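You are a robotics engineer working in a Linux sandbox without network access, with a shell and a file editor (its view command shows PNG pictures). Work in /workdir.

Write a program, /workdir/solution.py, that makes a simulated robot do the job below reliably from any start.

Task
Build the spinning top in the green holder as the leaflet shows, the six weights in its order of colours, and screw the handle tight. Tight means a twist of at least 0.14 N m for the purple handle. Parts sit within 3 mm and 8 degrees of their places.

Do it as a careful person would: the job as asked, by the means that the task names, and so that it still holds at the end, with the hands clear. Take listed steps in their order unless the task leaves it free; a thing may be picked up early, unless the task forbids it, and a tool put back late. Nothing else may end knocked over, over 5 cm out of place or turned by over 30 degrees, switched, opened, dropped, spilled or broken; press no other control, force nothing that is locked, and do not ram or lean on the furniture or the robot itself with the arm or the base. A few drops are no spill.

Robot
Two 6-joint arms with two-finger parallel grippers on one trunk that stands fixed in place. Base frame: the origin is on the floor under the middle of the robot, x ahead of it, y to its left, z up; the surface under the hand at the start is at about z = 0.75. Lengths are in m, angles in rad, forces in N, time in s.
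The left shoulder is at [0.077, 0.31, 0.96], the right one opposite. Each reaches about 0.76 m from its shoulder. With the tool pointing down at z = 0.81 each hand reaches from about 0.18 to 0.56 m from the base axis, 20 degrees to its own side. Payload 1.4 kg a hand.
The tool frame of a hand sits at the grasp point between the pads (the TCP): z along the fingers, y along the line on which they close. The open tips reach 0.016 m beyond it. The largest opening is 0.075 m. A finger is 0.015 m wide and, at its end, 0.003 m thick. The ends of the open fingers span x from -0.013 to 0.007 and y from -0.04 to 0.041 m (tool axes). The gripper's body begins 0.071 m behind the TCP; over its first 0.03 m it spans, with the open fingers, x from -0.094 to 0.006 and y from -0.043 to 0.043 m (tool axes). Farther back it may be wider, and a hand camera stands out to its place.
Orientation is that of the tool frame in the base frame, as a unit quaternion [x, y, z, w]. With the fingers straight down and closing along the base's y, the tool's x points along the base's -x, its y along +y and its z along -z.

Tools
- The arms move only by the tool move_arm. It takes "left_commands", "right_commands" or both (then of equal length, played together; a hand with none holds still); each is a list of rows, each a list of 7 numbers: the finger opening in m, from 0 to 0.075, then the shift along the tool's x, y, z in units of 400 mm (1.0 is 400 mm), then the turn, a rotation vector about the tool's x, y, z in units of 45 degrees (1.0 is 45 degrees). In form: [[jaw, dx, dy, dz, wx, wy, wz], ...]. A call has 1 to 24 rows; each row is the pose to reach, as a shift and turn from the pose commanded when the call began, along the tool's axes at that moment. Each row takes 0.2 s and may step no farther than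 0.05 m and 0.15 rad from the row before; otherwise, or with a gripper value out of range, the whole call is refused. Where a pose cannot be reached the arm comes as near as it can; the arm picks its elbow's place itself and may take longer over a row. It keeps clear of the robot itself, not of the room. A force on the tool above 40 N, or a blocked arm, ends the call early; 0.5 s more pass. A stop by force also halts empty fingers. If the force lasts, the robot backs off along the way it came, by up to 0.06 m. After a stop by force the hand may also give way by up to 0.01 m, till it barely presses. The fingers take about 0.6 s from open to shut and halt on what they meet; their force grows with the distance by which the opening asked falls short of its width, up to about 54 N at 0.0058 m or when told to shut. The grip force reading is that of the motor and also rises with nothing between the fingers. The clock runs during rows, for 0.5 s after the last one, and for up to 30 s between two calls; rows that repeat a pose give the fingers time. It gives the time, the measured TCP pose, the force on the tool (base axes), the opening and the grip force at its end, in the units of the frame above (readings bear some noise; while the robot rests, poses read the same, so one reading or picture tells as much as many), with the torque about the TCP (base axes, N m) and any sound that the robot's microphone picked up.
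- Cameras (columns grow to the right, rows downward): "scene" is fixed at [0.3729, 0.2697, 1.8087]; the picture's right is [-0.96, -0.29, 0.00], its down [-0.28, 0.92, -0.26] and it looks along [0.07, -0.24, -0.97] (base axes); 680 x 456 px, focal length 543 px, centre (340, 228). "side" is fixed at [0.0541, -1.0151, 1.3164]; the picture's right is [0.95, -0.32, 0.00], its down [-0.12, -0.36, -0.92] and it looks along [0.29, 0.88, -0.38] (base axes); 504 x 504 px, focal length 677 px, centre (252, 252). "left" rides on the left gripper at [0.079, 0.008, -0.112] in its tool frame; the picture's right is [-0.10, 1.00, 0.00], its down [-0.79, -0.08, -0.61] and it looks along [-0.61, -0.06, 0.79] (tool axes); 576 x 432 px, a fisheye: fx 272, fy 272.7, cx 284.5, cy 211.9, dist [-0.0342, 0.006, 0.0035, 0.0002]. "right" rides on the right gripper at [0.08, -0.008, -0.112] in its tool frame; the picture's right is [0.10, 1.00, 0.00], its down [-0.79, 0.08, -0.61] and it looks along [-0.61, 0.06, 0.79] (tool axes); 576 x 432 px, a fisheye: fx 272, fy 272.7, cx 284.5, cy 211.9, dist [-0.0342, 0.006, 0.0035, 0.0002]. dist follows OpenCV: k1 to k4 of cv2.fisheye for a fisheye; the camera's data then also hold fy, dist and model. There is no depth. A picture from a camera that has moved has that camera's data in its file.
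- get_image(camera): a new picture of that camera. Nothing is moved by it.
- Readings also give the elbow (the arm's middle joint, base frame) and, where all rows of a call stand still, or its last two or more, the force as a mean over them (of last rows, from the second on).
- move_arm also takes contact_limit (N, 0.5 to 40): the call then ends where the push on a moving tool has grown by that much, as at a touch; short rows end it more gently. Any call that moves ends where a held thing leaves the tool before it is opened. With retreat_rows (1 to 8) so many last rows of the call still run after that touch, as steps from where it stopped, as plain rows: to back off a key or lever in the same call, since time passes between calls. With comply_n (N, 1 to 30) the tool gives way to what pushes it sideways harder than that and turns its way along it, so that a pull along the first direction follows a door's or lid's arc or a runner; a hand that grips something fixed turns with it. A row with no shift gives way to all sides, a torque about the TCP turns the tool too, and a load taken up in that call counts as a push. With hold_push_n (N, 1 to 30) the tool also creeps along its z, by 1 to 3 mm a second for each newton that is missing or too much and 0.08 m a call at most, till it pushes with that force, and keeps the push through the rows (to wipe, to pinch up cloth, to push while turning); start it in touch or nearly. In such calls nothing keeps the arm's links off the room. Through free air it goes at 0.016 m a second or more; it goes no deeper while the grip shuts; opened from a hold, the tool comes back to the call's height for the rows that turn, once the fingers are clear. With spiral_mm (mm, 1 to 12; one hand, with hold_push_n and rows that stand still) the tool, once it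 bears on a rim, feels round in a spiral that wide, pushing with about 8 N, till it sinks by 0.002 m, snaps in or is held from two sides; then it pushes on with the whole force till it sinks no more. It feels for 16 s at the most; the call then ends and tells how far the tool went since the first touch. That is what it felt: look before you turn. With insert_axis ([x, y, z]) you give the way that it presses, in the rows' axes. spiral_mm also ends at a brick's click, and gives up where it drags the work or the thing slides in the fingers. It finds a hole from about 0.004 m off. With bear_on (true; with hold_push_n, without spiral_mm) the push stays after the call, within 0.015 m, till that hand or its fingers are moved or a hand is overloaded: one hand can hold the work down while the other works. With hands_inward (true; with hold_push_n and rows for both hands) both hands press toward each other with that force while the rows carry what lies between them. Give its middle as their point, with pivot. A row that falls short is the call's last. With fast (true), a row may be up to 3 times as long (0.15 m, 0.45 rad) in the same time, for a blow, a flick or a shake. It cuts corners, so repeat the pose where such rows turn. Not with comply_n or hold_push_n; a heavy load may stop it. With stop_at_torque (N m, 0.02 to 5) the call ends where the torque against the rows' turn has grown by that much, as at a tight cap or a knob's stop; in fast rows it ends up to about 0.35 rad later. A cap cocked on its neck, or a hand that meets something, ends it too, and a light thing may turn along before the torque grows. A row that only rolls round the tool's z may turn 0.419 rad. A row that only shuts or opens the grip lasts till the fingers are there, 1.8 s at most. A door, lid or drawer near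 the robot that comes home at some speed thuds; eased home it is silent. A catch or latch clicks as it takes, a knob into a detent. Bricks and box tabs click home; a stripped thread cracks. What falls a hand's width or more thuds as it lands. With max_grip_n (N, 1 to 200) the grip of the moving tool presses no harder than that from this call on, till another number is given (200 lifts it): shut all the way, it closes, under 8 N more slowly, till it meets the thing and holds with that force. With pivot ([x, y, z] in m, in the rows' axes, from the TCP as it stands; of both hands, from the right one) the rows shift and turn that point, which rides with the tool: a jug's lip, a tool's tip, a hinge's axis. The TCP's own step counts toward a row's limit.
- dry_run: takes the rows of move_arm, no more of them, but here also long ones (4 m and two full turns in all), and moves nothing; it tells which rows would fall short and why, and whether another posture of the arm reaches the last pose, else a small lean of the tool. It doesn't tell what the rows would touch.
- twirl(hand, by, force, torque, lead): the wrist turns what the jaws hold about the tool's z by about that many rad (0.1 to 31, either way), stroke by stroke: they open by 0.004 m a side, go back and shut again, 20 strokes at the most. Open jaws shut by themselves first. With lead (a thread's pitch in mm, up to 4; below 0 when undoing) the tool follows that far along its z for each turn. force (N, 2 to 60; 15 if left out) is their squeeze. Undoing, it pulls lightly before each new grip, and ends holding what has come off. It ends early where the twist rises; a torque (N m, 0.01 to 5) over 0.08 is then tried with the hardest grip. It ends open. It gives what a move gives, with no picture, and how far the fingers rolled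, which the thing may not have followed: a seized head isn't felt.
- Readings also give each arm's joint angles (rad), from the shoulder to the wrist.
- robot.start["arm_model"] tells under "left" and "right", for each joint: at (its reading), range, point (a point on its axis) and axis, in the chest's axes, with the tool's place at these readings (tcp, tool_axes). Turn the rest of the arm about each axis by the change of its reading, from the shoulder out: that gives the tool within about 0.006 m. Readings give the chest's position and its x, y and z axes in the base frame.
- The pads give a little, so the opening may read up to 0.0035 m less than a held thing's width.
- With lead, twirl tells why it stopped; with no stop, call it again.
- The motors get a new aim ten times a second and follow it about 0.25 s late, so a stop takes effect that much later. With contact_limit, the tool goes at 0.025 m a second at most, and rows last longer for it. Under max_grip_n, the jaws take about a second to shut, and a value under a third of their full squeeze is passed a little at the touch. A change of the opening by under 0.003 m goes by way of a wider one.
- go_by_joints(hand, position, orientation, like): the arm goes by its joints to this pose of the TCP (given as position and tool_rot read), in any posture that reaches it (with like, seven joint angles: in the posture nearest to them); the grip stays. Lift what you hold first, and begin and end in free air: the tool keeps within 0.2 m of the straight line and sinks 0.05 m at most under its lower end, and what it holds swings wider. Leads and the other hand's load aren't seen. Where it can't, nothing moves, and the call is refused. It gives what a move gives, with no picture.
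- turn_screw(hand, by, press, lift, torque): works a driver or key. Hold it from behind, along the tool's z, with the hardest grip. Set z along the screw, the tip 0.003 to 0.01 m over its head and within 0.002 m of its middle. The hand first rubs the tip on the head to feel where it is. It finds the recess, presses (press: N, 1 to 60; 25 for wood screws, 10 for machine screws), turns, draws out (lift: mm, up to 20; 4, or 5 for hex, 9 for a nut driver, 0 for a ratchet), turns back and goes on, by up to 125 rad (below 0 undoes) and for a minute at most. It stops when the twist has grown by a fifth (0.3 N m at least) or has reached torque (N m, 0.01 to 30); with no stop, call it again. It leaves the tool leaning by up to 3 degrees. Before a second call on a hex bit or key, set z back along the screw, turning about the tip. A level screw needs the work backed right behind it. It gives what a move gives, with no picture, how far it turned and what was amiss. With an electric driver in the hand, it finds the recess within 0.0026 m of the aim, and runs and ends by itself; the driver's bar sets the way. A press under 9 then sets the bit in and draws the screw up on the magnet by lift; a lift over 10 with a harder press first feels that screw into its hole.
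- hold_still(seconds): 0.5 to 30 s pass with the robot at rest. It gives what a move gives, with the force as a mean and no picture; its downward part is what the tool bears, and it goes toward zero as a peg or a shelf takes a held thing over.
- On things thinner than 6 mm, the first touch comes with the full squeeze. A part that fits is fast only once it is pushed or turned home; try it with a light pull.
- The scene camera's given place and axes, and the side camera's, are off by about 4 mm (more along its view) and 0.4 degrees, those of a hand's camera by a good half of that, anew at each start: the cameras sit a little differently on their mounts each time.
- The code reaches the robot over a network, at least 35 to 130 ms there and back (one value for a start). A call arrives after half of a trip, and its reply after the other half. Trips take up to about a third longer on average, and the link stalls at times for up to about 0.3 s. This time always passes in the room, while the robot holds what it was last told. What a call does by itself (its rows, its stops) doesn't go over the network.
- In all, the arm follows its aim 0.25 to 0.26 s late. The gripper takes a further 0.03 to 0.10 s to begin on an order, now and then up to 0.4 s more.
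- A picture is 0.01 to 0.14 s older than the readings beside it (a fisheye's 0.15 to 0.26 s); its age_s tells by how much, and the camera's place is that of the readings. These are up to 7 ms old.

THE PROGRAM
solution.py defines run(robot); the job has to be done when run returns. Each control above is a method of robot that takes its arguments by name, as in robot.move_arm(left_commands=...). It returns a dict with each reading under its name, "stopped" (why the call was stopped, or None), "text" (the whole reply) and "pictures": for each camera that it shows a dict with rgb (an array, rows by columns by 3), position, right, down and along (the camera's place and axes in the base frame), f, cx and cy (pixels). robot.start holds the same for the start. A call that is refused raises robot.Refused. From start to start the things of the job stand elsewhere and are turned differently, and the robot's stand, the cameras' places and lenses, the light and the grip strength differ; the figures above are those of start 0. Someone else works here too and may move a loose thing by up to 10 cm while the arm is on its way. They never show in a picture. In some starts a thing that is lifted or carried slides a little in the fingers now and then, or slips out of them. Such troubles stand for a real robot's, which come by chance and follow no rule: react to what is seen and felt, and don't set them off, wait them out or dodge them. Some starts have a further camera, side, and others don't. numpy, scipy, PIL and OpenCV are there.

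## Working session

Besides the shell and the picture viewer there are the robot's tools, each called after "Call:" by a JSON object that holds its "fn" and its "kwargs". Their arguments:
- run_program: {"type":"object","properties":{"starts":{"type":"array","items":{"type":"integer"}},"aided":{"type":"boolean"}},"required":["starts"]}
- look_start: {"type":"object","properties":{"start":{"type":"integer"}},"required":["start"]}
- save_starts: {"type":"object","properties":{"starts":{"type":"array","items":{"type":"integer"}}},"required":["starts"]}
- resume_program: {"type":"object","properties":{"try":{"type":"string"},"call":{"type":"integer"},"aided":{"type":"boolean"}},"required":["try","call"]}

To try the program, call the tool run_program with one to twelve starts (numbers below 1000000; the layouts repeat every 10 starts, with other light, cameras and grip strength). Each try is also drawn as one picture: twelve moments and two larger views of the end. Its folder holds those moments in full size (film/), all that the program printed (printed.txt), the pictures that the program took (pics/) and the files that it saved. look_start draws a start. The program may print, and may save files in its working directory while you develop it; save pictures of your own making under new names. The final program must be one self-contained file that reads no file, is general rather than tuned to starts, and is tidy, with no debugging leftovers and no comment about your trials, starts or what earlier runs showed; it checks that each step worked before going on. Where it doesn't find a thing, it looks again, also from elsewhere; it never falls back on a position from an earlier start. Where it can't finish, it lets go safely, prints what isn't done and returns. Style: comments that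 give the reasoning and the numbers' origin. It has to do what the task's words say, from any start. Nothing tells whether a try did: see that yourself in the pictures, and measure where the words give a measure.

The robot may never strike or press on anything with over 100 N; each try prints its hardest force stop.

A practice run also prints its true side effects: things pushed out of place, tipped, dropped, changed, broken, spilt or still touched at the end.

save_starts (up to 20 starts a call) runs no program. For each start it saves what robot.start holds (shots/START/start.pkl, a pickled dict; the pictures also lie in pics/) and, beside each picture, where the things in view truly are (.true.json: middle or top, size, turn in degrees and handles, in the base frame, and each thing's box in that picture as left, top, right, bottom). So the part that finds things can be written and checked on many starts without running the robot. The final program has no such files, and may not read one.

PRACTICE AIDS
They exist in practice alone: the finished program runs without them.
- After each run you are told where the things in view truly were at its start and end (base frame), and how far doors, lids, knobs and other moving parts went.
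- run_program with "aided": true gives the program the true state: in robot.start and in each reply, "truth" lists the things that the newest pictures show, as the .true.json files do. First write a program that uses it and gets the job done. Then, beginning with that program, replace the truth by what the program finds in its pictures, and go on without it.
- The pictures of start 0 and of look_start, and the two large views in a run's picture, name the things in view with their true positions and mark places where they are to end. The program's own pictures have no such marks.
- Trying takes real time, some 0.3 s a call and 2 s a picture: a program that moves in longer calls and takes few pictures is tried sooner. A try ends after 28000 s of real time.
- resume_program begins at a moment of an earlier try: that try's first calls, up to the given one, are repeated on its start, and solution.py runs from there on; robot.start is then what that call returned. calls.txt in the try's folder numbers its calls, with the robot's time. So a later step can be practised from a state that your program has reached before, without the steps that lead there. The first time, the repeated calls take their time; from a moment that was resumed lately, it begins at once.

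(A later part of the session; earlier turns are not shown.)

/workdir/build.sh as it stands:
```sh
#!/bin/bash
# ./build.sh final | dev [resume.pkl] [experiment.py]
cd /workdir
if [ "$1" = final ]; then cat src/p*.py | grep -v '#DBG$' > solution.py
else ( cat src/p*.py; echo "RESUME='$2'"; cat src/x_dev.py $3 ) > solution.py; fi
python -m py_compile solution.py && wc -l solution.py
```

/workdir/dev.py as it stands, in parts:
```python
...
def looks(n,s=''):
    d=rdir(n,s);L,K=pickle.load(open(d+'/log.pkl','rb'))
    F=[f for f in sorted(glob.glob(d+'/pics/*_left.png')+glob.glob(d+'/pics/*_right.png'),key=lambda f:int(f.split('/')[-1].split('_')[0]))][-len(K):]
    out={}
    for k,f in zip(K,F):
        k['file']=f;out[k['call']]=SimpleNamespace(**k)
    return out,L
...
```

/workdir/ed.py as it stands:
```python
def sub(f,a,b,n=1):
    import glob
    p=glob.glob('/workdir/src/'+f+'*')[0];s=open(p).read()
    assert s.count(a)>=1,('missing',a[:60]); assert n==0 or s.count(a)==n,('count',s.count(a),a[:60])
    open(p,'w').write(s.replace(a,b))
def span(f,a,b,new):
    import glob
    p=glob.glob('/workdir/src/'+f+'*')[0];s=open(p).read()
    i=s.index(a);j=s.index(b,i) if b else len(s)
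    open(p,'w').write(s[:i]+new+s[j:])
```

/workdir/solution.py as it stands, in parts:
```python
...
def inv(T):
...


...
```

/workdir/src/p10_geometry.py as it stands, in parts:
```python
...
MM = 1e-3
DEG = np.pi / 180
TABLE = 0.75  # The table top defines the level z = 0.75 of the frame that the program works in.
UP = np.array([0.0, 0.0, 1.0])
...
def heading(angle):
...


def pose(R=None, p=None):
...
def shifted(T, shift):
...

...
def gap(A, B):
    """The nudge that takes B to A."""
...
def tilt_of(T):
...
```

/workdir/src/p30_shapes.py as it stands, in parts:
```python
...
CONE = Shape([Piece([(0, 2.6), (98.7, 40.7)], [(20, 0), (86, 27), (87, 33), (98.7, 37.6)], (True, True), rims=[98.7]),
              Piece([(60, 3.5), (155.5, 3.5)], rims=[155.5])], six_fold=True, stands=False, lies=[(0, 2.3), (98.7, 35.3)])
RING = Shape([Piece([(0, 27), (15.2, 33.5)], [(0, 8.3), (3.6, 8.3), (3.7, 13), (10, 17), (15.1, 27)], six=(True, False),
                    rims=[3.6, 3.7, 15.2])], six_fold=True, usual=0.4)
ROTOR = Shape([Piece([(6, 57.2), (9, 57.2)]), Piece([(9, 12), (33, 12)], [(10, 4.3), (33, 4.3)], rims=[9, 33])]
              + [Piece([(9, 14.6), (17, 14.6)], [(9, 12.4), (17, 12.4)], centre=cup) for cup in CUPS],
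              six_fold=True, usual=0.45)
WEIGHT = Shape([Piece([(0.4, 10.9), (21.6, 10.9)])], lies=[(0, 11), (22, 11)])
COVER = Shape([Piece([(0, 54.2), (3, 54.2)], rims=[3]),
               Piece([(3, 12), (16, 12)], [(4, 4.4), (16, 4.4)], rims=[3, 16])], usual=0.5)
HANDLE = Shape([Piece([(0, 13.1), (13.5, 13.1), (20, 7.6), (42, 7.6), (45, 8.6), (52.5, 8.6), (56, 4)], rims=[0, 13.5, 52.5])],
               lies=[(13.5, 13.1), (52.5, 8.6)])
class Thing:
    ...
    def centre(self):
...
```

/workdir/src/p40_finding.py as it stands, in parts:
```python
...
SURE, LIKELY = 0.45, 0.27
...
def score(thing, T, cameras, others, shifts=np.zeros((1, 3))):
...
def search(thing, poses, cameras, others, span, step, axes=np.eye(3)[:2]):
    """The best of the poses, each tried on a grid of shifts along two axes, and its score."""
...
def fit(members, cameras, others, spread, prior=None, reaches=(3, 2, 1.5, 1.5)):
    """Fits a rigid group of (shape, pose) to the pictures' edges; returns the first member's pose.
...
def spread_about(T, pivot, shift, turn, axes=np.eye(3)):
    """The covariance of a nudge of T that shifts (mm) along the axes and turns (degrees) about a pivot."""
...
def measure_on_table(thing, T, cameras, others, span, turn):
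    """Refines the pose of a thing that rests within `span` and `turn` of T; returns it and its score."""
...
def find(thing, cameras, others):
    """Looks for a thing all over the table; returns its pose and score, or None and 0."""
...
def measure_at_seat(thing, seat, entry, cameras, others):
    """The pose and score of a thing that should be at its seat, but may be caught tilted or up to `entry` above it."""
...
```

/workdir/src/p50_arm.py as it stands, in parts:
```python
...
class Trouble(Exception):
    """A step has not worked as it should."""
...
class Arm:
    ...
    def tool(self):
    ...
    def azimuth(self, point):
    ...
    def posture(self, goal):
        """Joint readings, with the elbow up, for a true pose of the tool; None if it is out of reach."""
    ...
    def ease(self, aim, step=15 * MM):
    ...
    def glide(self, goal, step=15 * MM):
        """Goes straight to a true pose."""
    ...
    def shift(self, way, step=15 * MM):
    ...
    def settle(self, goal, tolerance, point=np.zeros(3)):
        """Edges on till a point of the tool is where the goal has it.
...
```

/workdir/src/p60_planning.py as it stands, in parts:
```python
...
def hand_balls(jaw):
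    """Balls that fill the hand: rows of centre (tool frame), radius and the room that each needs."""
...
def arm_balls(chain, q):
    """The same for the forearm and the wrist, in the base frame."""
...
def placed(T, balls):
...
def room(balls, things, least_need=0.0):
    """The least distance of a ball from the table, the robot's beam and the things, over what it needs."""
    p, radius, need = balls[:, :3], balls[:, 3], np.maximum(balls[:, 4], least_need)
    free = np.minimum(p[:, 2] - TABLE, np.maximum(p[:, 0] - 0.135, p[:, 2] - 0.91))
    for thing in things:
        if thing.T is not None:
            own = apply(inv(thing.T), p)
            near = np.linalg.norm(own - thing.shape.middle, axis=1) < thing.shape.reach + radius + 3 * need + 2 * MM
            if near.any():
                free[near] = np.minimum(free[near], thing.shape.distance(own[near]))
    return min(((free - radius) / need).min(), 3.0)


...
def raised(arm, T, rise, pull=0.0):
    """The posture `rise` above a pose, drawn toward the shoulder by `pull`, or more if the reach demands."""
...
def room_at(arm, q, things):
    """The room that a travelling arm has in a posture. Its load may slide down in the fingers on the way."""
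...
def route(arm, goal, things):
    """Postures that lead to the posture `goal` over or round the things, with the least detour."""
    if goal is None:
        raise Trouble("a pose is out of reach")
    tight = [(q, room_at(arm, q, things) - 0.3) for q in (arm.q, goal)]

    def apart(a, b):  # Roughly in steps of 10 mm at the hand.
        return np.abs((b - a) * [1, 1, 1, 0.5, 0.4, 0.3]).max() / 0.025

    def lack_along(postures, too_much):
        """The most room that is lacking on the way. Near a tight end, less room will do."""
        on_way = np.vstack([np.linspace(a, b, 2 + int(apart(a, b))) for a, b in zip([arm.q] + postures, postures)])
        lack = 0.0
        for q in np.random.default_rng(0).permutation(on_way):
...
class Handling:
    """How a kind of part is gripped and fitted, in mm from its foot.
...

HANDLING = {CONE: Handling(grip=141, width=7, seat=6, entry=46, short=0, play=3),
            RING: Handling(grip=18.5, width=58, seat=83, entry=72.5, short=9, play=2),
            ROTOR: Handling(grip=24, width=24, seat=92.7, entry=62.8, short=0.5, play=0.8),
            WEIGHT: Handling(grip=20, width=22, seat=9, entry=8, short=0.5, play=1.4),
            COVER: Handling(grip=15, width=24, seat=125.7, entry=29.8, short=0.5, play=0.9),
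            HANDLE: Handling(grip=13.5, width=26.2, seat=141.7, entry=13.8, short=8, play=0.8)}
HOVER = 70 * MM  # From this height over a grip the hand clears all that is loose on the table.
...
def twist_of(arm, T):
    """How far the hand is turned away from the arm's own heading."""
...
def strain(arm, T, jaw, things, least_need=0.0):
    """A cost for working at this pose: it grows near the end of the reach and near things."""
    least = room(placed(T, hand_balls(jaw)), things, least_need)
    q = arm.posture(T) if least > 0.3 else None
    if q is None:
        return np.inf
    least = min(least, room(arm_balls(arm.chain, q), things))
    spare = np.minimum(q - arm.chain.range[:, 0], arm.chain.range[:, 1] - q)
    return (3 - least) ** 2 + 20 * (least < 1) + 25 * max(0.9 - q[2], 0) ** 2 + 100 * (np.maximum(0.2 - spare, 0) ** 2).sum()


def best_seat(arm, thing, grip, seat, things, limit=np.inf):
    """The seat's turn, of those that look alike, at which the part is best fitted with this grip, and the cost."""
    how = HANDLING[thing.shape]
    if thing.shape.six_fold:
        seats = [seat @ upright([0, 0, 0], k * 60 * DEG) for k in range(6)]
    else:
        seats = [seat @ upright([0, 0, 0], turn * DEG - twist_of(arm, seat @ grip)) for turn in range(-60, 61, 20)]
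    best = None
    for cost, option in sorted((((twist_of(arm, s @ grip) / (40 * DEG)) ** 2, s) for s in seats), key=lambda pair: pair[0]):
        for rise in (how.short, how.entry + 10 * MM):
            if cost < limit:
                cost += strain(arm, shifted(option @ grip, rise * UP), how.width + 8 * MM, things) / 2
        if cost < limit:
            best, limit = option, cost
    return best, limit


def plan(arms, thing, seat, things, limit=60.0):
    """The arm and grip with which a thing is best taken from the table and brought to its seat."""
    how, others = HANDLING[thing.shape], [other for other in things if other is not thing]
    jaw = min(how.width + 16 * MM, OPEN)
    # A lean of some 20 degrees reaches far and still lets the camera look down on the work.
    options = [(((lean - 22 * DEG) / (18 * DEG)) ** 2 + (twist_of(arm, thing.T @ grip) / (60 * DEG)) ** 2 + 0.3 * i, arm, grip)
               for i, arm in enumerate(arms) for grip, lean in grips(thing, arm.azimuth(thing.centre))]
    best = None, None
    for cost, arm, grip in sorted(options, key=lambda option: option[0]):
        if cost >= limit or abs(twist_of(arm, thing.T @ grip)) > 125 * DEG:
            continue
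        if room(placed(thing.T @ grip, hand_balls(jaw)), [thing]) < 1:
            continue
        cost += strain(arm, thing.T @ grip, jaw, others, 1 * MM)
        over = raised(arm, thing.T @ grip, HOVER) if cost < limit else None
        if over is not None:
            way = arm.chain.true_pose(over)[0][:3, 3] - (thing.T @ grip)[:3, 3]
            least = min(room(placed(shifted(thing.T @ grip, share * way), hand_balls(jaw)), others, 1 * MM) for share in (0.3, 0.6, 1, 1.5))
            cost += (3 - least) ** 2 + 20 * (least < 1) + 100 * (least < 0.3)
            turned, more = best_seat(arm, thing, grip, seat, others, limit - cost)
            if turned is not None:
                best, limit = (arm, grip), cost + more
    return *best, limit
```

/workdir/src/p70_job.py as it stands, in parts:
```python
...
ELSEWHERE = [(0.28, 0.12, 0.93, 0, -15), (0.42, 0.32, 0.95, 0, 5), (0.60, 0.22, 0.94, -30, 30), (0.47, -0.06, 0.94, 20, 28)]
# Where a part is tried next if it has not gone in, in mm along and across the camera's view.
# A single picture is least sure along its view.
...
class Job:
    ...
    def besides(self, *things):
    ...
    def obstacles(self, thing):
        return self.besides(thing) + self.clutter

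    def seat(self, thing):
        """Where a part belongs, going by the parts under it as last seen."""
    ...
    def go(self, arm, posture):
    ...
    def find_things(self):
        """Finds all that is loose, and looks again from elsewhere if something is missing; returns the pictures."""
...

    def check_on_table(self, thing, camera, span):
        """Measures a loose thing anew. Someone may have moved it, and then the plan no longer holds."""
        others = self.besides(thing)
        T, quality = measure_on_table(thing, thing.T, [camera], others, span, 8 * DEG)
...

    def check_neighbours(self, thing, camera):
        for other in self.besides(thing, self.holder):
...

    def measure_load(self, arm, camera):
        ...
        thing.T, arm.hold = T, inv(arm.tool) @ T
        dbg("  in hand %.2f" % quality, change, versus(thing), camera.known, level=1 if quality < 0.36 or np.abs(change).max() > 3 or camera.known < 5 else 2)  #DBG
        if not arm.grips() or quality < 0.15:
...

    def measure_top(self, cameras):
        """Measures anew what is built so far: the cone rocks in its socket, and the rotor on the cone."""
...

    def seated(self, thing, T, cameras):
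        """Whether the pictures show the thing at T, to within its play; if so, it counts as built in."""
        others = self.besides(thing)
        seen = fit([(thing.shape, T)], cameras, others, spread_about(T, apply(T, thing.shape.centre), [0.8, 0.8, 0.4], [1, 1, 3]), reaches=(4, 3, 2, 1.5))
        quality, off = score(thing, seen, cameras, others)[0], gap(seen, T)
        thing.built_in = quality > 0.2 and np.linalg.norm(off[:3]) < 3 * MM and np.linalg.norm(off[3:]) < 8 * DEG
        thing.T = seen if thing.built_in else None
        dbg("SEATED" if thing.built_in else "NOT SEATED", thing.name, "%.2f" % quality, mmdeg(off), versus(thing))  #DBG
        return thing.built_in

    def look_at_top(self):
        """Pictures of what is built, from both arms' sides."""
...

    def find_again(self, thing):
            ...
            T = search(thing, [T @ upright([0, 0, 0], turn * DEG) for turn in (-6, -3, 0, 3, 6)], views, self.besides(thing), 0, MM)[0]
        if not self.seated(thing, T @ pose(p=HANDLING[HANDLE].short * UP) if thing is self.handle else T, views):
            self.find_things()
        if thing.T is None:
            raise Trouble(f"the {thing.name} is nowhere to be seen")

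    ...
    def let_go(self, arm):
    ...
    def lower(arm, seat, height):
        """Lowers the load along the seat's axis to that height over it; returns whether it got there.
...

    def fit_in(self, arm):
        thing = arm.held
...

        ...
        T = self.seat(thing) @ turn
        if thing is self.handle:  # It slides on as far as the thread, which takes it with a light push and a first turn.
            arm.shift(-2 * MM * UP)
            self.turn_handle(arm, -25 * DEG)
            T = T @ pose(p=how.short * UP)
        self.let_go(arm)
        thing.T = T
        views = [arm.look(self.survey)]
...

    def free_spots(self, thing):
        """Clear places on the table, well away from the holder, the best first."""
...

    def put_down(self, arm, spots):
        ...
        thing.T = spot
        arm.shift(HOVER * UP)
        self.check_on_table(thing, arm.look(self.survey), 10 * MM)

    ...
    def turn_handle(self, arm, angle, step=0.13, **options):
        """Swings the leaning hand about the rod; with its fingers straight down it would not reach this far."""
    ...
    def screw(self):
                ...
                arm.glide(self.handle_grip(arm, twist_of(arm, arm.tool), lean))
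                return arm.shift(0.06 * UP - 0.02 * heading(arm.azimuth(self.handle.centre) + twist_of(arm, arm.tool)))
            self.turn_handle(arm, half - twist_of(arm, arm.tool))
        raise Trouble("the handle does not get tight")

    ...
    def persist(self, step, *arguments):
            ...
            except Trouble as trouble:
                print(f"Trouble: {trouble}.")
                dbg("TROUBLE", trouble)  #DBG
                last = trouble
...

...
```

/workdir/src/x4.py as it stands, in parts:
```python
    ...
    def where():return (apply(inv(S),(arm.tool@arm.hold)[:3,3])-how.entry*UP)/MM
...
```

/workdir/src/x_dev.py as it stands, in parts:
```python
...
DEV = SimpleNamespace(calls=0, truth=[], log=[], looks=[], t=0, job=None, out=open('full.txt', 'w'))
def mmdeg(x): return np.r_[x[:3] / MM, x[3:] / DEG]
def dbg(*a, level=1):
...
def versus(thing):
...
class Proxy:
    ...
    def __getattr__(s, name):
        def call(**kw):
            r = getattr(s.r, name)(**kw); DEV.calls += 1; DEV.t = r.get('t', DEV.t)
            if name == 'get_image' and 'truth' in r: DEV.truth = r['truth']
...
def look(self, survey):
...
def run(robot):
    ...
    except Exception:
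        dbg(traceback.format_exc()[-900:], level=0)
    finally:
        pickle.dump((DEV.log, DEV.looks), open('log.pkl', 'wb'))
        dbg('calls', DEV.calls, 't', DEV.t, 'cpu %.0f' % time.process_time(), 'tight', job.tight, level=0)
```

```bash
cd /workdir && python - <<'E'
from ed import *
span('p60','HANDLING = {','HOVER =','''HANDLING = {CONE: Handling(grip=141, width=7, seat=6, entry=46, short=0.5, play=3),
            RING: Handling(grip=18.5, width=58, seat=83.4, entry=72.1, short=9, play=2),
            ROTOR: Handling(grip=24, width=24, seat=93.6, entry=61.9, short=0.5, play=0.8),
            WEIGHT: Handling(grip=20, width=22, seat=8.4, entry=8.6, short=2, play=1.4),
            COVER: Handling(grip=15, width=24, seat=126.2, entry=29.3, short=0.5, play=0.9),
            HANDLE: Handling(grip=13.5, width=26.2, seat=142.2, entry=13.3, short=7.5, play=0.8)}
''')
sub('p60','''    return min(((free - radius) / need).min(), 3.0)
''','''    return min(((free - radius) / np.where(free > radius, need, 1 * MM)).min(), 3.0)
''')
sub('p60','''    """The least distance of a ball from the table, the robot's beam and the things, over what it needs."""
''','''    """The least distance of a ball from the table, the robot's beam and the things, over what it needs.

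    Below zero it is the depth of an overlap in mm.
    """
''')
span('p60','    q = arm.posture(T) if least > 0.3 else None','def best_seat','''    q = arm.posture(T) if least > -1 else None
    if q is None:
        return np.inf
    least = min(least, room(arm_balls(arm.chain, q), things))
    spare = np.minimum(q - arm.chain.range[:, 0], arm.chain.range[:, 1] - q)
    return tightness(least) + 50 * max(0.9 - q[2], 0) ** 2 + 100 * (np.maximum(0.2 - spare, 0) ** 2).sum()


def tightness(least):
    return (3 - least) ** 2 + 20 * (least < 1) + 40 * (least < 0.3)


''')
sub('p60','cost += (3 - least) ** 2 + 20 * (least < 1) + 100 * (least < 0.3)','cost += tightness(least)')
sub('p60','''    tight = [(q, room_at(arm, q, things) - 0.3) for q in (arm.q, goal)]
''','''    tight = [(q, room_at(arm, q, things) - 0.3) for q in (arm.q, goal)]
''')
# job
sub('p70','''        return self.besides(thing) + self.clutter
''','''        """All else that is in the way. A part that is lost from sight may yet be in its place."""
        lost = [part for part in self.parts if part.T is None and self.holder.T is not None]
        return self.besides(thing) + self.clutter + [SimpleNamespace(shape=part.shape, T=self.seat(part)) for part in lost]
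''')
span('p70','# Where a part is tried next','TIGHT =','''# Where a part is tried next if it has not gone in, in steps along and across the camera's view.
# A single picture is least sure along its view.
HOPS = np.array([(0, 0), (1, 0), (-1, 0), (0, 0), (2, 0), (-2, 0), (0, 1), (0, -1)])
''')
span('p70','    def check_on_table','    def check_neighbours','''    def check_loose(self, thing, camera, span):
        """Measures a loose thing anew. Someone may have moved it, and then the plan no longer holds."""
        others = self.besides(thing)
        if thing.centre[2] > TABLE + 45 * MM:  # It is caught on the top.
            T = fit([(thing.shape, thing.T)], [camera], others, spread_about(thing.T, thing.centre, 0.4, 1))
            quality = score(thing, T, [camera], others)[0]
        else:
            T, quality = measure_on_table(thing, thing.T, [camera], others, span, 8 * DEG)
        dbg("  on table %.2f" % quality, (T - thing.T)[:2, 3] / MM, camera.known, level=1 if quality < 0.4 else 2)  #DBG
        if quality < SURE:
            elsewhere, better = find(thing, [camera], others)
            if better > max(quality + 0.1, SURE) or quality < LIKELY:
                thing.T = elsewhere if better > SURE else None
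                raise Trouble(f"the {thing.name} is not where it was")
        thing.T = T

''')
sub('p70','check_on_table','check_loose',0)
sub('p70','level=1 if quality < 0.36 or np.abs(change).max() > 3 or camera.known < 5 else 2','level=1 if quality < 0.7 * thing.shape.usual or np.abs(change).max() > 2.5 else 2')
span('p70','    def seated(','    def look_at_top','''    def seated(self, thing, T, cameras):
        """Whether the pictures show the thing at T, as near as the task asks; if so, it counts as built in."""
        seen, quality = measure_at_seat(thing, T, HANDLING[thing.shape].entry, cameras, self.besides(thing))
        off = gap(seen, T)
        thing.T = seen if quality > 0.45 * thing.shape.usual else None
        thing.built_in = thing.T is not None and np.linalg.norm(off[:3]) < 3 * MM and np.linalg.norm(off[3:5]) < 8 * DEG
        dbg("SEATED" if thing.built_in else "NOT SEATED", thing.name, "%.2f" % quality, mmdeg(off), versus(thing), level=2 if thing.built_in and quality > 0.7 * thing.shape.usual else 1)  #DBG
        return thing.built_in

''')
sub('p70','''        if not self.seated(thing, T @ pose(p=HANDLING[HANDLE].short * UP) if thing is self.handle else T, views):
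            self.find_things()
''','''        if thing is self.handle:
            T = search(thing, [T @ pose(p=rise * MM * UP) for rise in range(10)], views, self.besides(thing), 0, MM)[0]
        self.seated(thing, T, views)
        if thing.T is None:
            self.find_things()
''')
span('p70','    def fit_in(','    def free_spots','''    def withdraw(self, arm, rise):
        """Lifts the open hand. Where the reach demands, it also draws back, but so that the fingers pass either side of the work."""
        T, things = arm.tool, self.obstacles(None)
        back, hand = np.cross(UP, T[:3, 1]), hand_balls(round(arm.jaw, 3))

        def cost(way):
            q = arm.posture(shifted(T, way))
            least = min(room(placed(shifted(T, share * way), hand), things) for share in (0.4, 0.7, 1))
            return np.inf if q is None else tightness(least) + 50 * max(0.7 - q[2], 0) ** 2 + 30 * np.linalg.norm(way - rise * UP)

        arm.shift(min((rise * (up * UP + pull * back) for up in (0.4, 0.7, 1) for pull in (0, 0.2, 0.5, 0.8)), key=cost))

    def fit_in(self, arm):
        thing = arm.held
        how = HANDLING[thing.shape]
        turned = best_seat(arm, thing, inv(arm.hold), self.seat(thing), self.besides(thing))[0]
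        if turned is None:
            self.put_down(arm, self.free_spots(thing))
            raise Trouble(f"the {thing.name} could not be fitted as it was held")
        turn = inv(self.seat(thing)) @ turned

        def goal(rise, aside=0):
            return shifted(self.seat(thing) @ turn @ pose(p=rise * UP) @ inv(arm.hold), aside)

        def measure():
            camera = arm.look(self.survey)
            self.measure_load(arm, camera)
            self.measure_top([camera])
            return inv(self.seat(thing)) @ thing.T

        self.go(arm, raised(arm, goal(how.entry), 25 * MM))
        measure()
        arm.glide(goal(how.entry + 5 * MM))
        for along, across in HOPS * min(1.6 * how.play, 2.2 * MM):
            measure()
            aside = along * np.cross(arm.tool[:3, 1], UP) + across * arm.tool[:3, 1]
            arm.settle(goal(how.entry + 3 * MM, aside), 0.7 * how.play, arm.hold[:3, 3])
            above = arm.aim
            if self.lower(arm, self.seat(thing), max(how.entry - 7 * MM, how.short)):
                self.lower(arm, self.seat(thing), how.short)
            off = measure()
            if off[2, 3] < how.short + min(0.45 * (how.entry - how.short), 4 * MM) and tilt_of(off) < 8 * DEG:
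                break
            dbg("  BLOCKED", thing.name, off[:3, 3] / MM, "tilt %.1f" % (tilt_of(off) / DEG), arm.force)  #DBG
            arm.ease(above)
        else:
            raise Trouble(f"the {thing.name} does not go in")
        dbg("  in at", off[:3, 3] / MM, arm.force, level=2)  #DBG
        T = self.seat(thing) @ turn
        if thing is self.handle:  # It slides on as far as the thread, which takes it with a light push and a first turn.
            arm.shift(-2 * MM * UP)
            self.turn_handle(arm, -25 * DEG)
            T = T @ pose(p=how.short * UP)
        self.let_go(arm)
        thing.T = T
        self.withdraw(arm, min(how.entry + 25 * MM, 70 * MM))
        if not self.seated(thing, T, [arm.look(self.survey)]):
            raise Trouble(f"the {thing.name} is not seen in its place")

''')
sub('p70','''        arm.shift(HOVER * UP)
''','''        self.withdraw(arm, HOVER)
''')
sub('p70','''                return arm.shift(0.06 * UP - 0.02 * heading(arm.azimuth(self.handle.centre) + twist_of(arm, arm.tool)))
''','''                return self.withdraw(arm, 60 * MM)
''')
sub('p70','''                print(f"Trouble: {trouble}.")
''','')
s=open('dev.py').read()
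s=s.replace("""    for k,f in zip(K,F):
        k['file']=f;""","""    off=int(F[-1].split('/')[-1].split('_')[0])-K[-1]['call']
    for k in K:
        k['file']=d+'/pics/%03d_%s.png'%(k['call']+off,k['side']);""");open('dev.py','w').write(s)
s=open('src/x_dev.py').read()
s=s.replace("dbg(traceback.format_exc()[-900:], level=0)","dbg(traceback.format_exc().replace('\\n', '\\n%d~' % DEV.calls), level=2); dbg(traceback.format_exc()[-150:], level=0)")
s=s.replace("            r = getattr(s.r, name)(**kw);","            assert DEV.calls < LIMIT, 'call limit'\n            r = getattr(s.r, name)(**kw);").replace("def mmdeg","LIMIT = 760\ndef mmdeg")
s=s.replace("""        dbg('calls', DEV.calls""","""        dbg('calls', DEV.calls""")
open('src/x_dev.py','w').write(s)
E
./build.sh dev
```

```text
1863 solution.py
```

Call:
{"fn": "run_program", "kwargs": {"starts": [20,21,22,23,24,25,26,27,28,29], "aided": true}}

```text
start 20: the program ran to its end; ended at 411 s after 282 calls; force stops 1, the hardest at 107 N; side effects: none; picture: runs/019_start20/film.png
truly, at the start (base frame, m): orange cone middle [0.336, 0.206, 0.777], turned 6.0 degrees; white ring middle [0.459, 0.189, 0.758], turned 34.0 degrees; green rotor middle [0.622, 0.147, 0.766], turned -138.0 degrees; red weight middle [0.402, -0.022, 0.761], turned -84.0 degrees; yellow weight middle [0.414, -0.099, 0.761], turned -86.0 degrees; blue weight middle [0.513, 0.12, 0.761], turned 87.0 degrees; red weight middle [0.422, -0.239, 0.761], turned -169.0 degrees; yellow weight middle [0.297, 0.023, 0.761], turned -41.0 degrees; blue weight middle [0.317, -0.16, 0.761], turned 176.0 degrees; clear cover middle [0.573, -0.059, 0.758], turned -89.0 degrees; purple handle middle [0.354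, -0.002, 0.778], turned 58.0 degrees; brown cone middle [0.6, -0.211, 0.772], turned -10.0 degrees; brown cone middle [0.597, -0.359, 0.772], turned 174.0 degrees
truly, at the end (base frame, m): orange cone middle [0.451, 0.05, 0.834], turned 30.0 degrees; white ring middle [0.451, 0.05, 0.847], turned 30.0 degrees; green rotor middle [0.451, 0.049, 0.865], turned -149.0 degrees; red weight middle [0.402, -0.022, 0.761], turned -84.0 degrees; yellow weight middle [0.451, 0.009, 0.87], turned -148.0 degrees; blue weight middle [0.485, 0.029, 0.869], turned 154.0 degrees; red weight middle [0.463, -0.144, 0.761], turned -13.0 degrees; yellow weight middle [0.297, 0.023, 0.761], turned -41.0 degrees; blue weight middle [0.317, -0.16, 0.761], turned 176.0 degrees; clear cover middle [0.573, -0.059, 0.758], turned -89.0 degrees; purple handle middle [0.354, -0.002, 0.778], turned 58.0 degrees; brown cone middle [0.602, -0.209, 0.772], turned -10.0 degrees; brown cone middle [0.597, -0.357, 0.772], turned 174.0 degrees; brown cone middle [0.702, -0.209, 0.772], turned -2.0 degrees; small black tray middle [0.701, -0.283, 0.775], turned -90.0 degrees; brown cone middle [0.701, -0.357, 0.772], turned -178.0 degrees
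e "solution.py", line 1420, in check_loose
    raise Trouble(f"the {thing.name} is not where it was")
sol.Trouble: the red weight is not where it was

calls 282 t 411.3 cpu 54 tight False

start 21: the program ran to its end; ended at 222 s after 152 calls; force stops 0; side effects: top ring is still touched; picture: runs/019_start21/film.png
truly, at the start (base frame, m): orange cone middle [0.336, 0.106, 0.777], turned 6.0 degrees; white ring middle [0.467, 0.073, 0.758], turned 66.0 degrees; green rotor middle [0.597, 0.154, 0.766], turned 75.0 degrees; red weight middle [0.42, -0.156, 0.761], turned 106.0 degrees; yellow weight middle [0.568, -0.176, 0.761], turned 71.0 degrees; blue weight middle [0.436, -0.313, 0.761], turned -129.0 degrees; red weight middle [0.462, -0.209, 0.761], turned -166.0 degrees; yellow weight middle [0.56, -0.012, 0.761], turned -71.0 degrees; blue weight middle [0.411, -0.215, 0.761], turned 85.0 degrees; clear cover middle [0.665, -0.059, 0.758], turned 107.0 degrees; purple handle middle [0.362, -0.151, 0.778], turned -11.0 degrees; brown cone middle [0.6, -0.311, 0.772], turned -10.0 degrees; brown cone middle [0.597, -0.459, 0.772], turned 174.0 degrees; brown cone middle [0.7, -0.311, 0.772], turned -2.0 degrees
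truly, at the end (base frame, m): orange cone middle [0.45, -0.05, 0.834], turned 30.0 degrees; white ring middle [0.44, -0.061, 1.02], turned 100.0 degrees; green rotor middle [0.597, 0.154, 0.766], turned 75.0 degrees; red weight middle [0.42, -0.156, 0.761], turned 106.0 degrees; yellow weight middle [0.568, -0.176, 0.761], turned 71.0 degrees; blue weight middle [0.436, -0.313, 0.761], turned -129.0 degrees; red weight middle [0.462, -0.209, 0.761], turned -166.0 degrees; yellow weight middle [0.56, -0.012, 0.761], turned -71.0 degrees; blue weight middle [0.411, -0.215, 0.761], turned 85.0 degrees; clear cover middle [0.665, -0.059, 0.758], turned 107.0 degrees; purple handle middle [0.362, -0.151, 0.778], turned -11.0 degrees; brown cone middle [0.6, -0.311, 0.772], turned -10.0 degrees
line 1611, in put_down
    raise Trouble(f"there is no place to put the {thing.name} down")
sol.Trouble: there is no place to put the white ring down

calls 152 t 221.5 cpu 32 tight False

start 22: the program ran to its end; ended at 853 s after 675 calls; force stops 0; side effects: none; picture: runs/019_start22/film.png
truly, at the start (base frame, m): orange cone middle [0.386, 0.156, 0.777], turned 6.0 degrees; white ring middle [0.489, 0.216, 0.758], turned -67.0 degrees; green rotor middle [0.63, 0.156, 0.766], turned 143.0 degrees; red weight middle [0.385, -0.131, 0.761], turned 7.0 degrees; yellow weight middle [0.464, -0.198, 0.761], turned 13.0 degrees; blue weight middle [0.319, 0.026, 0.761], turned 153.0 degrees; red weight middle [0.417, -0.221, 0.761], turned -106.0 degrees; yellow weight middle [0.577, -0.139, 0.761], turned -82.0 degrees; blue weight middle [0.36, -0.23, 0.761], turned 94.0 degrees; clear cover middle [0.676, -0.035, 0.758], turned -82.0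 degrees; purple handle middle [0.56, -0.062, 0.778], turned 119.0 degrees
truly, at the end (base frame, m): orange cone middle [0.5, 0.0, 0.834], turned 30.0 degrees; white ring middle [0.5, 0.0, 0.847], turned -90.0 degrees; green rotor middle [0.501, 0.0, 0.865], turned 149.0 degrees; red weight middle [0.502, 0.04, 0.87], turned 31.0 degrees; yellow weight middle [0.467, 0.02, 0.87], turned 81.0 degrees; blue weight middle [0.535, 0.02, 0.87], turned 147.0 degrees; red weight middle [0.501, -0.04, 0.87], turned -89.0 degrees; yellow weight middle [0.535, -0.02, 0.87], turned -49.0 degrees; blue weight middle [0.466, -0.02, 0.87], turned 115.0 degrees; clear cover middle [0.501, 0.0, 0.89], turned -71.0 degrees; purple handle middle [0.5, 0.0, 0.934], turned 6.0 degrees; brown cone middle [0.65, -0.261, 0.772], turned -10.0 degrees; leaflet middle [0.875, 0.081, 0.883], turned -96.0 degrees; brown cone middle [0.75, -0.261, 0.772], turned -2.0 degrees
solution.py", line 1420, in check_loose
    raise Trouble(f"the {thing.name} is not where it was")
sol.Trouble: the purple handle is not where it was

calls 675 t 853.1 cpu 109 tight False

start 23: the program ran to its end; ended at 654 s after 459 calls; force stops 0; side effects: none; picture: runs/019_start23/film.png
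truly, at the start (base frame, m): orange cone middle [0.233, 0.101, 0.777], turned 51.0 degrees; white ring middle [0.387, -0.065, 0.758], turned 22.0 degrees; green rotor middle [0.514, 0.285, 0.766], turned 21.0 degrees; red weight middle [0.547, -0.08, 0.761], turned -101.0 degrees; yellow weight middle [0.579, -0.152, 0.761], turned 122.0 degrees; blue weight middle [0.441, 0.201, 0.761], turned -59.0 degrees; red weight middle [0.661, -0.156, 0.761], turned 127.0 degrees; yellow weight middle [0.505, -0.048, 0.761], turned -52.0 degrees; blue weight middle [0.533, 0.011, 0.761], turned -146.0 degrees; clear cover middle [0.603, 0.123, 0.758], turned -27.0 degrees; purple handle middle [0.315, 0.204, 0.778], turned 30.0 degrees
truly, at the end (base frame, m): orange cone middle [0.425, 0.071, 0.834], turned 75.0 degrees; white ring middle [0.425, 0.071, 0.847], turned 15.0 degrees; green rotor middle [0.426, 0.072, 0.865], turned 75.0 degrees; red weight middle [0.454, 0.044, 0.87], turned -85.0 degrees; yellow weight middle [0.579, -0.152, 0.761], turned 122.0 degrees; blue weight middle [0.298, -0.01, 0.765], turned -165.0 degrees; red weight middle [0.661, -0.156, 0.761], turned 127.0 degrees; yellow weight middle [0.464, 0.083, 0.869], turned -56.0 degrees; blue weight middle [0.435, 0.11, 0.87], turned -154.0 degrees; clear cover middle [0.603, 0.123, 0.758], turned -27.0 degrees; purple handle middle [0.315, 0.204, 0.778], turned 30.0 degrees; brown cone middle [0.715, -0.007, 0.772], turned 35.0 degrees
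 "solution.py", line 1420, in check_loose
    raise Trouble(f"the {thing.name} is not where it was")
sol.Trouble: the blue weight is not where it was

calls 459 t 653.4 cpu 86 tight False

start 24: the program ran to its end; ended at 1010 s after 681 calls; force stops 1, the hardest at 44 N; side effects: none; picture: runs/019_start24/film.png
truly, at the start (base frame, m): orange cone middle [0.336, 0.206, 0.777], turned 6.0 degrees; white ring middle [0.466, 0.166, 0.758], turned -68.0 degrees; green rotor middle [0.624, 0.175, 0.766], turned 38.0 degrees; red weight middle [0.293, -0.075, 0.761], turned 22.0 degrees; yellow weight middle [0.476, -0.182, 0.761], turned -30.0 degrees; blue weight middle [0.629, 0.022, 0.761], turned -95.0 degrees; red weight middle [0.339, -0.115, 0.761], turned 51.0 degrees; yellow weight middle [0.454, -0.056, 0.761], turned -119.0 degrees; blue weight middle [0.429, -0.115, 0.761], turned -37.0 degrees; clear cover middle [0.583, -0.07, 0.758], turned 4.0 degrees; purple handle middle [0.403, -0.018, 0.778], turned 18.0 degrees; brown cone middle [0.6, -0.211, 0.772], turned -10.0 degrees; brown cone middle [0.597, -0.359, 0.772], turned 174.0 degrees
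truly, at the end (base frame, m): orange cone middle [0.45, 0.05, 0.834], turned 30.0 degrees; white ring middle [0.45, 0.05, 0.847], turned -90.0 degrees; green rotor middle [0.45, 0.05, 0.865], turned 28.0 degrees; red weight middle [0.484, 0.069, 0.87], turned -21.0 degrees; yellow weight middle [0.45, 0.09, 0.87], turned 19.0 degrees; blue weight middle [0.483, 0.029, 0.87], turned -83.0 degrees; red weight middle [0.414, 0.031, 0.87], turned 58.0 degrees; yellow weight middle [0.448, 0.01, 0.87], turned 165.0 degrees; blue weight middle [0.416, 0.071, 0.87], turned -19.0 degrees; clear cover middle [0.45, 0.049, 0.89], turned 22.0 degrees; purple handle middle [0.425, 0.012, 0.766], turned 23.0 degrees; glue bottle middle [0.57, -0.5, 0.804], turned -80.0 degrees; cone holder middle [0.555, -0.61, 0.776], turned -90.0 degrees; brown cone middle [0.597, -0.359, 0.772], turned 174.0 degrees; brown cone middle [0.6, -0.211, 0.772], turned -10.0 degrees
ution.py", line 1484, in find_again
    raise Trouble(f"the {thing.name} is nowhere to be seen")
sol.Trouble: the purple handle is nowhere to be seen

calls 681 t 1010.3 cpu 127 tight False

start 25: the program ran to its end; ended at 391 s after 242 calls; force stops 0; side effects: none; picture: runs/019_start25/film.png
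truly, at the start (base frame, m): orange cone middle [0.336, 0.206, 0.777], turned 6.0 degrees; white ring middle [0.43, -0.052, 0.758], turned -22.0 degrees; green rotor middle [0.562, 0.244, 0.766], turned -119.0 degrees; red weight middle [0.502, -0.158, 0.761], turned 84.0 degrees; yellow weight middle [0.316, -0.154, 0.761], turned -54.0 degrees; blue weight middle [0.335, 0.007, 0.761], turned 8.0 degrees; red weight middle [0.683, -0.079, 0.761], turned 55.0 degrees; yellow weight middle [0.535, 0.121, 0.761], turned 65.0 degrees; blue weight middle [0.349, -0.238, 0.761], turned 154.0 degrees; clear cover middle [0.626, 0.068, 0.758], turned -93.0 degrees; purple handle middle [0.284, 0.076, 0.778], turned 25.0 degrees; glue bottle middle [0.57, -0.5, 0.804], turned -80.0 degrees; cone holder middle [0.555, -0.61, 0.776], turned -90.0 degrees; brown cone middle [0.597, -0.359, 0.772], turned 174.0 degrees
truly, at the end (base frame, m): orange cone middle [0.451, 0.049, 0.834], turned 30.0 degrees; white ring middle [0.451, 0.049, 0.847], turned -30.0 degrees; green rotor middle [0.451, 0.049, 0.865], turned -148.0 degrees; red weight middle [0.502, -0.158, 0.761], turned 84.0 degrees; yellow weight middle [0.316, -0.154, 0.761], turned -54.0 degrees; blue weight middle [0.487, 0.03, 0.869], turned 45.0 degrees; red weight middle [0.683, -0.079, 0.761], turned 55.0 degrees; yellow weight middle [0.453, 0.009, 0.87], turned 150.0 degrees; blue weight middle [0.349, -0.238, 0.761], turned 154.0 degrees; clear cover middle [0.626, 0.068, 0.758], turned -93.0 degrees; purple handle middle [0.284, 0.076, 0.778], turned 25.0 degrees; brown cone middle [0.7, -0.211, 0.772], turned -2.0 degrees; brown cone middle [0.6, -0.211, 0.772], turned -10.0 degrees; brown cone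 middle [0.801, -0.211, 0.772], turned 6.0 degrees; small black tray middle [0.7, -0.285, 0.775], turned -90.0 degrees; brown cone middle [0.7, -0.359, 0.772], turned -178.0 degrees
py", line 1662, in add
    raise Trouble(f"no hand can take the {thing.name} to its place")
sol.Trouble: no hand can take the red weight to its place

calls 242 t 391.0 cpu 113 tight False

start 26: the program ran to its end; ended at 999 s after 699 calls; force stops 0; side effects: none; picture: runs/019_start26/film.png
truly, at the start (base frame, m): orange cone middle [0.269, 0.136, 0.777], turned 51.0 degrees; white ring middle [0.391, 0.34, 0.758], turned 110.0 degrees; green rotor middle [0.595, 0.298, 0.766], turned 148.0 degrees; red weight middle [0.465, -0.078, 0.761], turned -12.0 degrees; yellow weight middle [0.569, 0.03, 0.761], turned 81.0 degrees; blue weight middle [0.525, -0.127, 0.761], turned 49.0 degrees; red weight middle [0.653, -0.026, 0.761], turned -47.0 degrees; yellow weight middle [0.337, 0.199, 0.761], turned 133.0 degrees; blue weight middle [0.51, -0.054, 0.761], turned 166.0 degrees; clear cover middle [0.635, 0.136, 0.758], turned -50.0 degrees; purple handle middle [0.418, 0.017, 0.778], turned 111.0 degrees
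truly, at the end (base frame, m): orange cone middle [0.459, 0.106, 0.834], turned 75.0 degrees; white ring middle [0.459, 0.106, 0.847], turned 75.0 degrees; green rotor middle [0.459, 0.106, 0.865], turned 133.0 degrees; red weight middle [0.447, 0.068, 0.87], turned 1.0 degrees; yellow weight middle [0.486, 0.077, 0.87], turned 87.0 degrees; blue weight middle [0.42, 0.098, 0.87], turned 73.0 degrees; red weight middle [0.472, 0.144, 0.87], turned -68.0 degrees; yellow weight middle [0.432, 0.136, 0.87], turned 128.0 degrees; blue weight middle [0.499, 0.115, 0.87], turned -160.0 degrees; clear cover middle [0.459, 0.107, 0.89], turned -44.0 degrees; purple handle middle [0.459, 0.106, 0.927], turned 93.0 degrees; olive crate middle [0.325, 0.651, 0.815], turned -48.0 degrees
calls 699 t 999.3 cpu 99 tight True

start 27: the program ran to its end; ended at 413 s after 308 calls; force stops 2, the hardest at 40 N; side effects: top weight is still touched; picture: runs/019_start27/film.png
truly, at the start (base frame, m): orange cone middle [0.336, 0.206, 0.777], turned 6.0 degrees; white ring middle [0.446, 0.249, 0.758], turned 4.0 degrees; green rotor middle [0.62, 0.109, 0.766], turned -59.0 degrees; red weight middle [0.4, -0.108, 0.761], turned 3.0 degrees; yellow weight middle [0.466, -0.08, 0.761], turned -84.0 degrees; blue weight middle [0.437, -0.194, 0.761], turned -161.0 degrees; red weight middle [0.42, -0.242, 0.761], turned 84.0 degrees; yellow weight middle [0.354, 0.065, 0.761], turned -145.0 degrees; blue weight middle [0.351, -0.145, 0.761], turned 10.0 degrees; clear cover middle [0.58, -0.045, 0.758], turned -11.0 degrees; purple handle middle [0.505, 0.163, 0.778], turned -127.0 degrees; brown cone middle [0.6, -0.211, 0.772], turned -10.0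 degrees; brown cone middle [0.597, -0.359, 0.772], turned 174.0 degrees
truly, at the end (base frame, m): orange cone middle [0.45, 0.049, 0.834], turned 30.0 degrees; white ring middle [0.45, 0.049, 0.847], turned -90.0 degrees; green rotor middle [0.45, 0.049, 0.865], turned -90.0 degrees; red weight middle [0.415, 0.028, 0.87], turned 15.0 degrees; yellow weight middle [0.45, 0.008, 0.87], turned -34.0 degrees; blue weight middle [0.421, -0.107, 0.815], turned -147.0 degrees; red weight middle [0.42, -0.242, 0.761], turned 84.0 degrees; yellow weight middle [0.354, 0.065, 0.761], turned -145.0 degrees; blue weight middle [0.485, 0.028, 0.87], turned 32.0 degrees; clear cover middle [0.58, -0.045, 0.758], turned -11.0 degrees; purple handle middle [0.505, 0.163, 0.778], turned -127.0 degrees; brown cone middle [0.6, -0.211, 0.772], turned -10.0 degrees; brown cone middle [0.597, -0.359, 0.772], turned 174.0 degrees; brown cone middle [0.7, -0.211, 0.772], turned -2.0 degrees; small black tray middle [0.7, -0.285, 0.775], turned -90.0 degrees; brown cone middle [0.7, -0.359, 0.772], turned -178.0 degrees
[-1:])
    ~~~~~~~~~~^^^^^^^^^^^^^^^^^^
  File "solution.py", line 968, in drive
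    raise Trouble(stopped)
sol.Trouble: the arm fell short of a pose

calls 308 t 412.6 cpu 57 tight False

start 28: the program ran to its end; ended at 976 s after 760 calls; force stops 0; side effects: top grip is still touched; picture: runs/019_start28/film.png
truly, at the start (base frame, m): orange cone middle [0.233, 0.101, 0.777], turned 51.0 degrees; white ring middle [0.262, 0.253, 0.758], turned 38.0 degrees; green rotor middle [0.506, 0.256, 0.766], turned 128.0 degrees; red weight middle [0.453, -0.036, 0.761], turned 59.0 degrees; yellow weight middle [0.593, -0.113, 0.761], turned 114.0 degrees; blue weight middle [0.505, 0.02, 0.761], turned 87.0 degrees; red weight middle [0.712, 0.132, 0.761], turned -118.0 degrees; yellow weight middle [0.5, -0.108, 0.761], turned 126.0 degrees; blue weight middle [0.535, -0.147, 0.761], turned 154.0 degrees; clear cover middle [0.571, 0.102, 0.758], turned -46.0 degrees; purple handle middle [0.327, 0.001, 0.778], turned -72.0 degrees; leaflet middle [0.675, 0.393, 0.883], turned -41.0 degrees; olive crate middle [0.29, 0.615, 0.815], turned -48.0 degrees
truly, at the end (base frame, m): orange cone middle [0.424, 0.07, 0.834], turned 74.0 degrees; white ring middle [0.424, 0.07, 0.847], turned 74.0 degrees; green rotor middle [0.424, 0.07, 0.865], turned 72.0 degrees; red weight middle [0.386, 0.062, 0.87], turned 11.0 degrees; yellow weight middle [0.412, 0.032, 0.869], turned 136.0 degrees; blue weight middle [0.45, 0.04, 0.87], turned 85.0 degrees; red weight middle [0.463, 0.078, 0.87], turned -170.0 degrees; yellow weight middle [0.437, 0.108, 0.87], turned 126.0 degrees; blue weight middle [0.398, 0.1, 0.87], turned -175.0 degrees; clear cover middle [0.424, 0.07, 0.89], turned -38.0 degrees; purple handle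 middle [0.424, 0.069, 0.931], turned -136.0 degrees; brown cone middle [0.715, -0.007, 0.772], turned 35.0 degrees; brown cone middle [0.786, 0.064, 0.772], turned 43.0 degrees; leaflet middle [0.675, 0.393, 0.883], turned -41.0 degrees; brown cone middle [0.817, -0.114, 0.772], turned -141.0 degrees; small black tray middle [0.838, 0.011, 0.775], turned -45.0 degrees
*options)
  File "solution.py", line 1821, in call
    assert DEV.calls < LIMIT, 'call limit'
           ^^^^^^^^^^^^^^^^^
AssertionError: call limit

calls 760 t 975.7 cpu 132 tight False

start 29: the program ran to its end; ended at 281 s after 202 calls; force stops 3, the hardest at 40 N; side effects: top weight is still touched; picture: runs/019_start29/film.png
truly, at the start (base frame, m): orange cone middle [0.269, 0.066, 0.777], turned 51.0 degrees; white ring middle [0.359, -0.129, 0.758], turned -170.0 degrees; green rotor middle [0.399, 0.202, 0.766], turned -107.0 degrees; red weight middle [0.551, -0.099, 0.761], turned 51.0 degrees; yellow weight middle [0.478, -0.11, 0.761], turned -76.0 degrees; blue weight middle [0.539, -0.171, 0.761], turned -135.0 degrees; red weight middle [0.636, -0.081, 0.761], turned -144.0 degrees; yellow weight middle [0.528, 0.287, 0.761], turned 90.0 degrees; blue weight middle [0.58, -0.211, 0.761], turned -159.0 degrees; clear cover middle [0.608, 0.081, 0.758], turned 65.0 degrees; purple handle middle [0.505, 0.133, 0.778], turned -115.0 degrees
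truly, at the end (base frame, m): orange cone middle [0.46, 0.035, 0.834], turned 75.0 degrees; white ring middle [0.46, 0.035, 0.847], turned -165.0 degrees; green rotor middle [0.46, 0.035, 0.865], turned -105.0 degrees; red weight middle [0.551, -0.099, 0.761], turned 51.0 degrees; yellow weight middle [0.478, -0.11, 0.761], turned -76.0 degrees; blue weight middle [0.5, 0.045, 0.87], turned -132.0 degrees; red weight middle [0.636, -0.081, 0.761], turned -144.0 degrees; yellow weight middle [0.371, -0.093, 0.785], turned 39.0 degrees; blue weight middle [0.58, -0.211, 0.761], turned -159.0 degrees; clear cover middle [0.608, 0.081, 0.758], turned 65.0 degrees; purple handle middle [0.505, 0.133, 0.778], turned -115.0 degrees; brown cone middle [0.751, -0.043, 0.772], turned 35.0 degrees
 row 1 (left hand): the force on the tool passed its limit at 40 N (the readings are from after the stop); the commanded pose is now the measured one

calls 202 t 280.9 cpu 39 tight False
```

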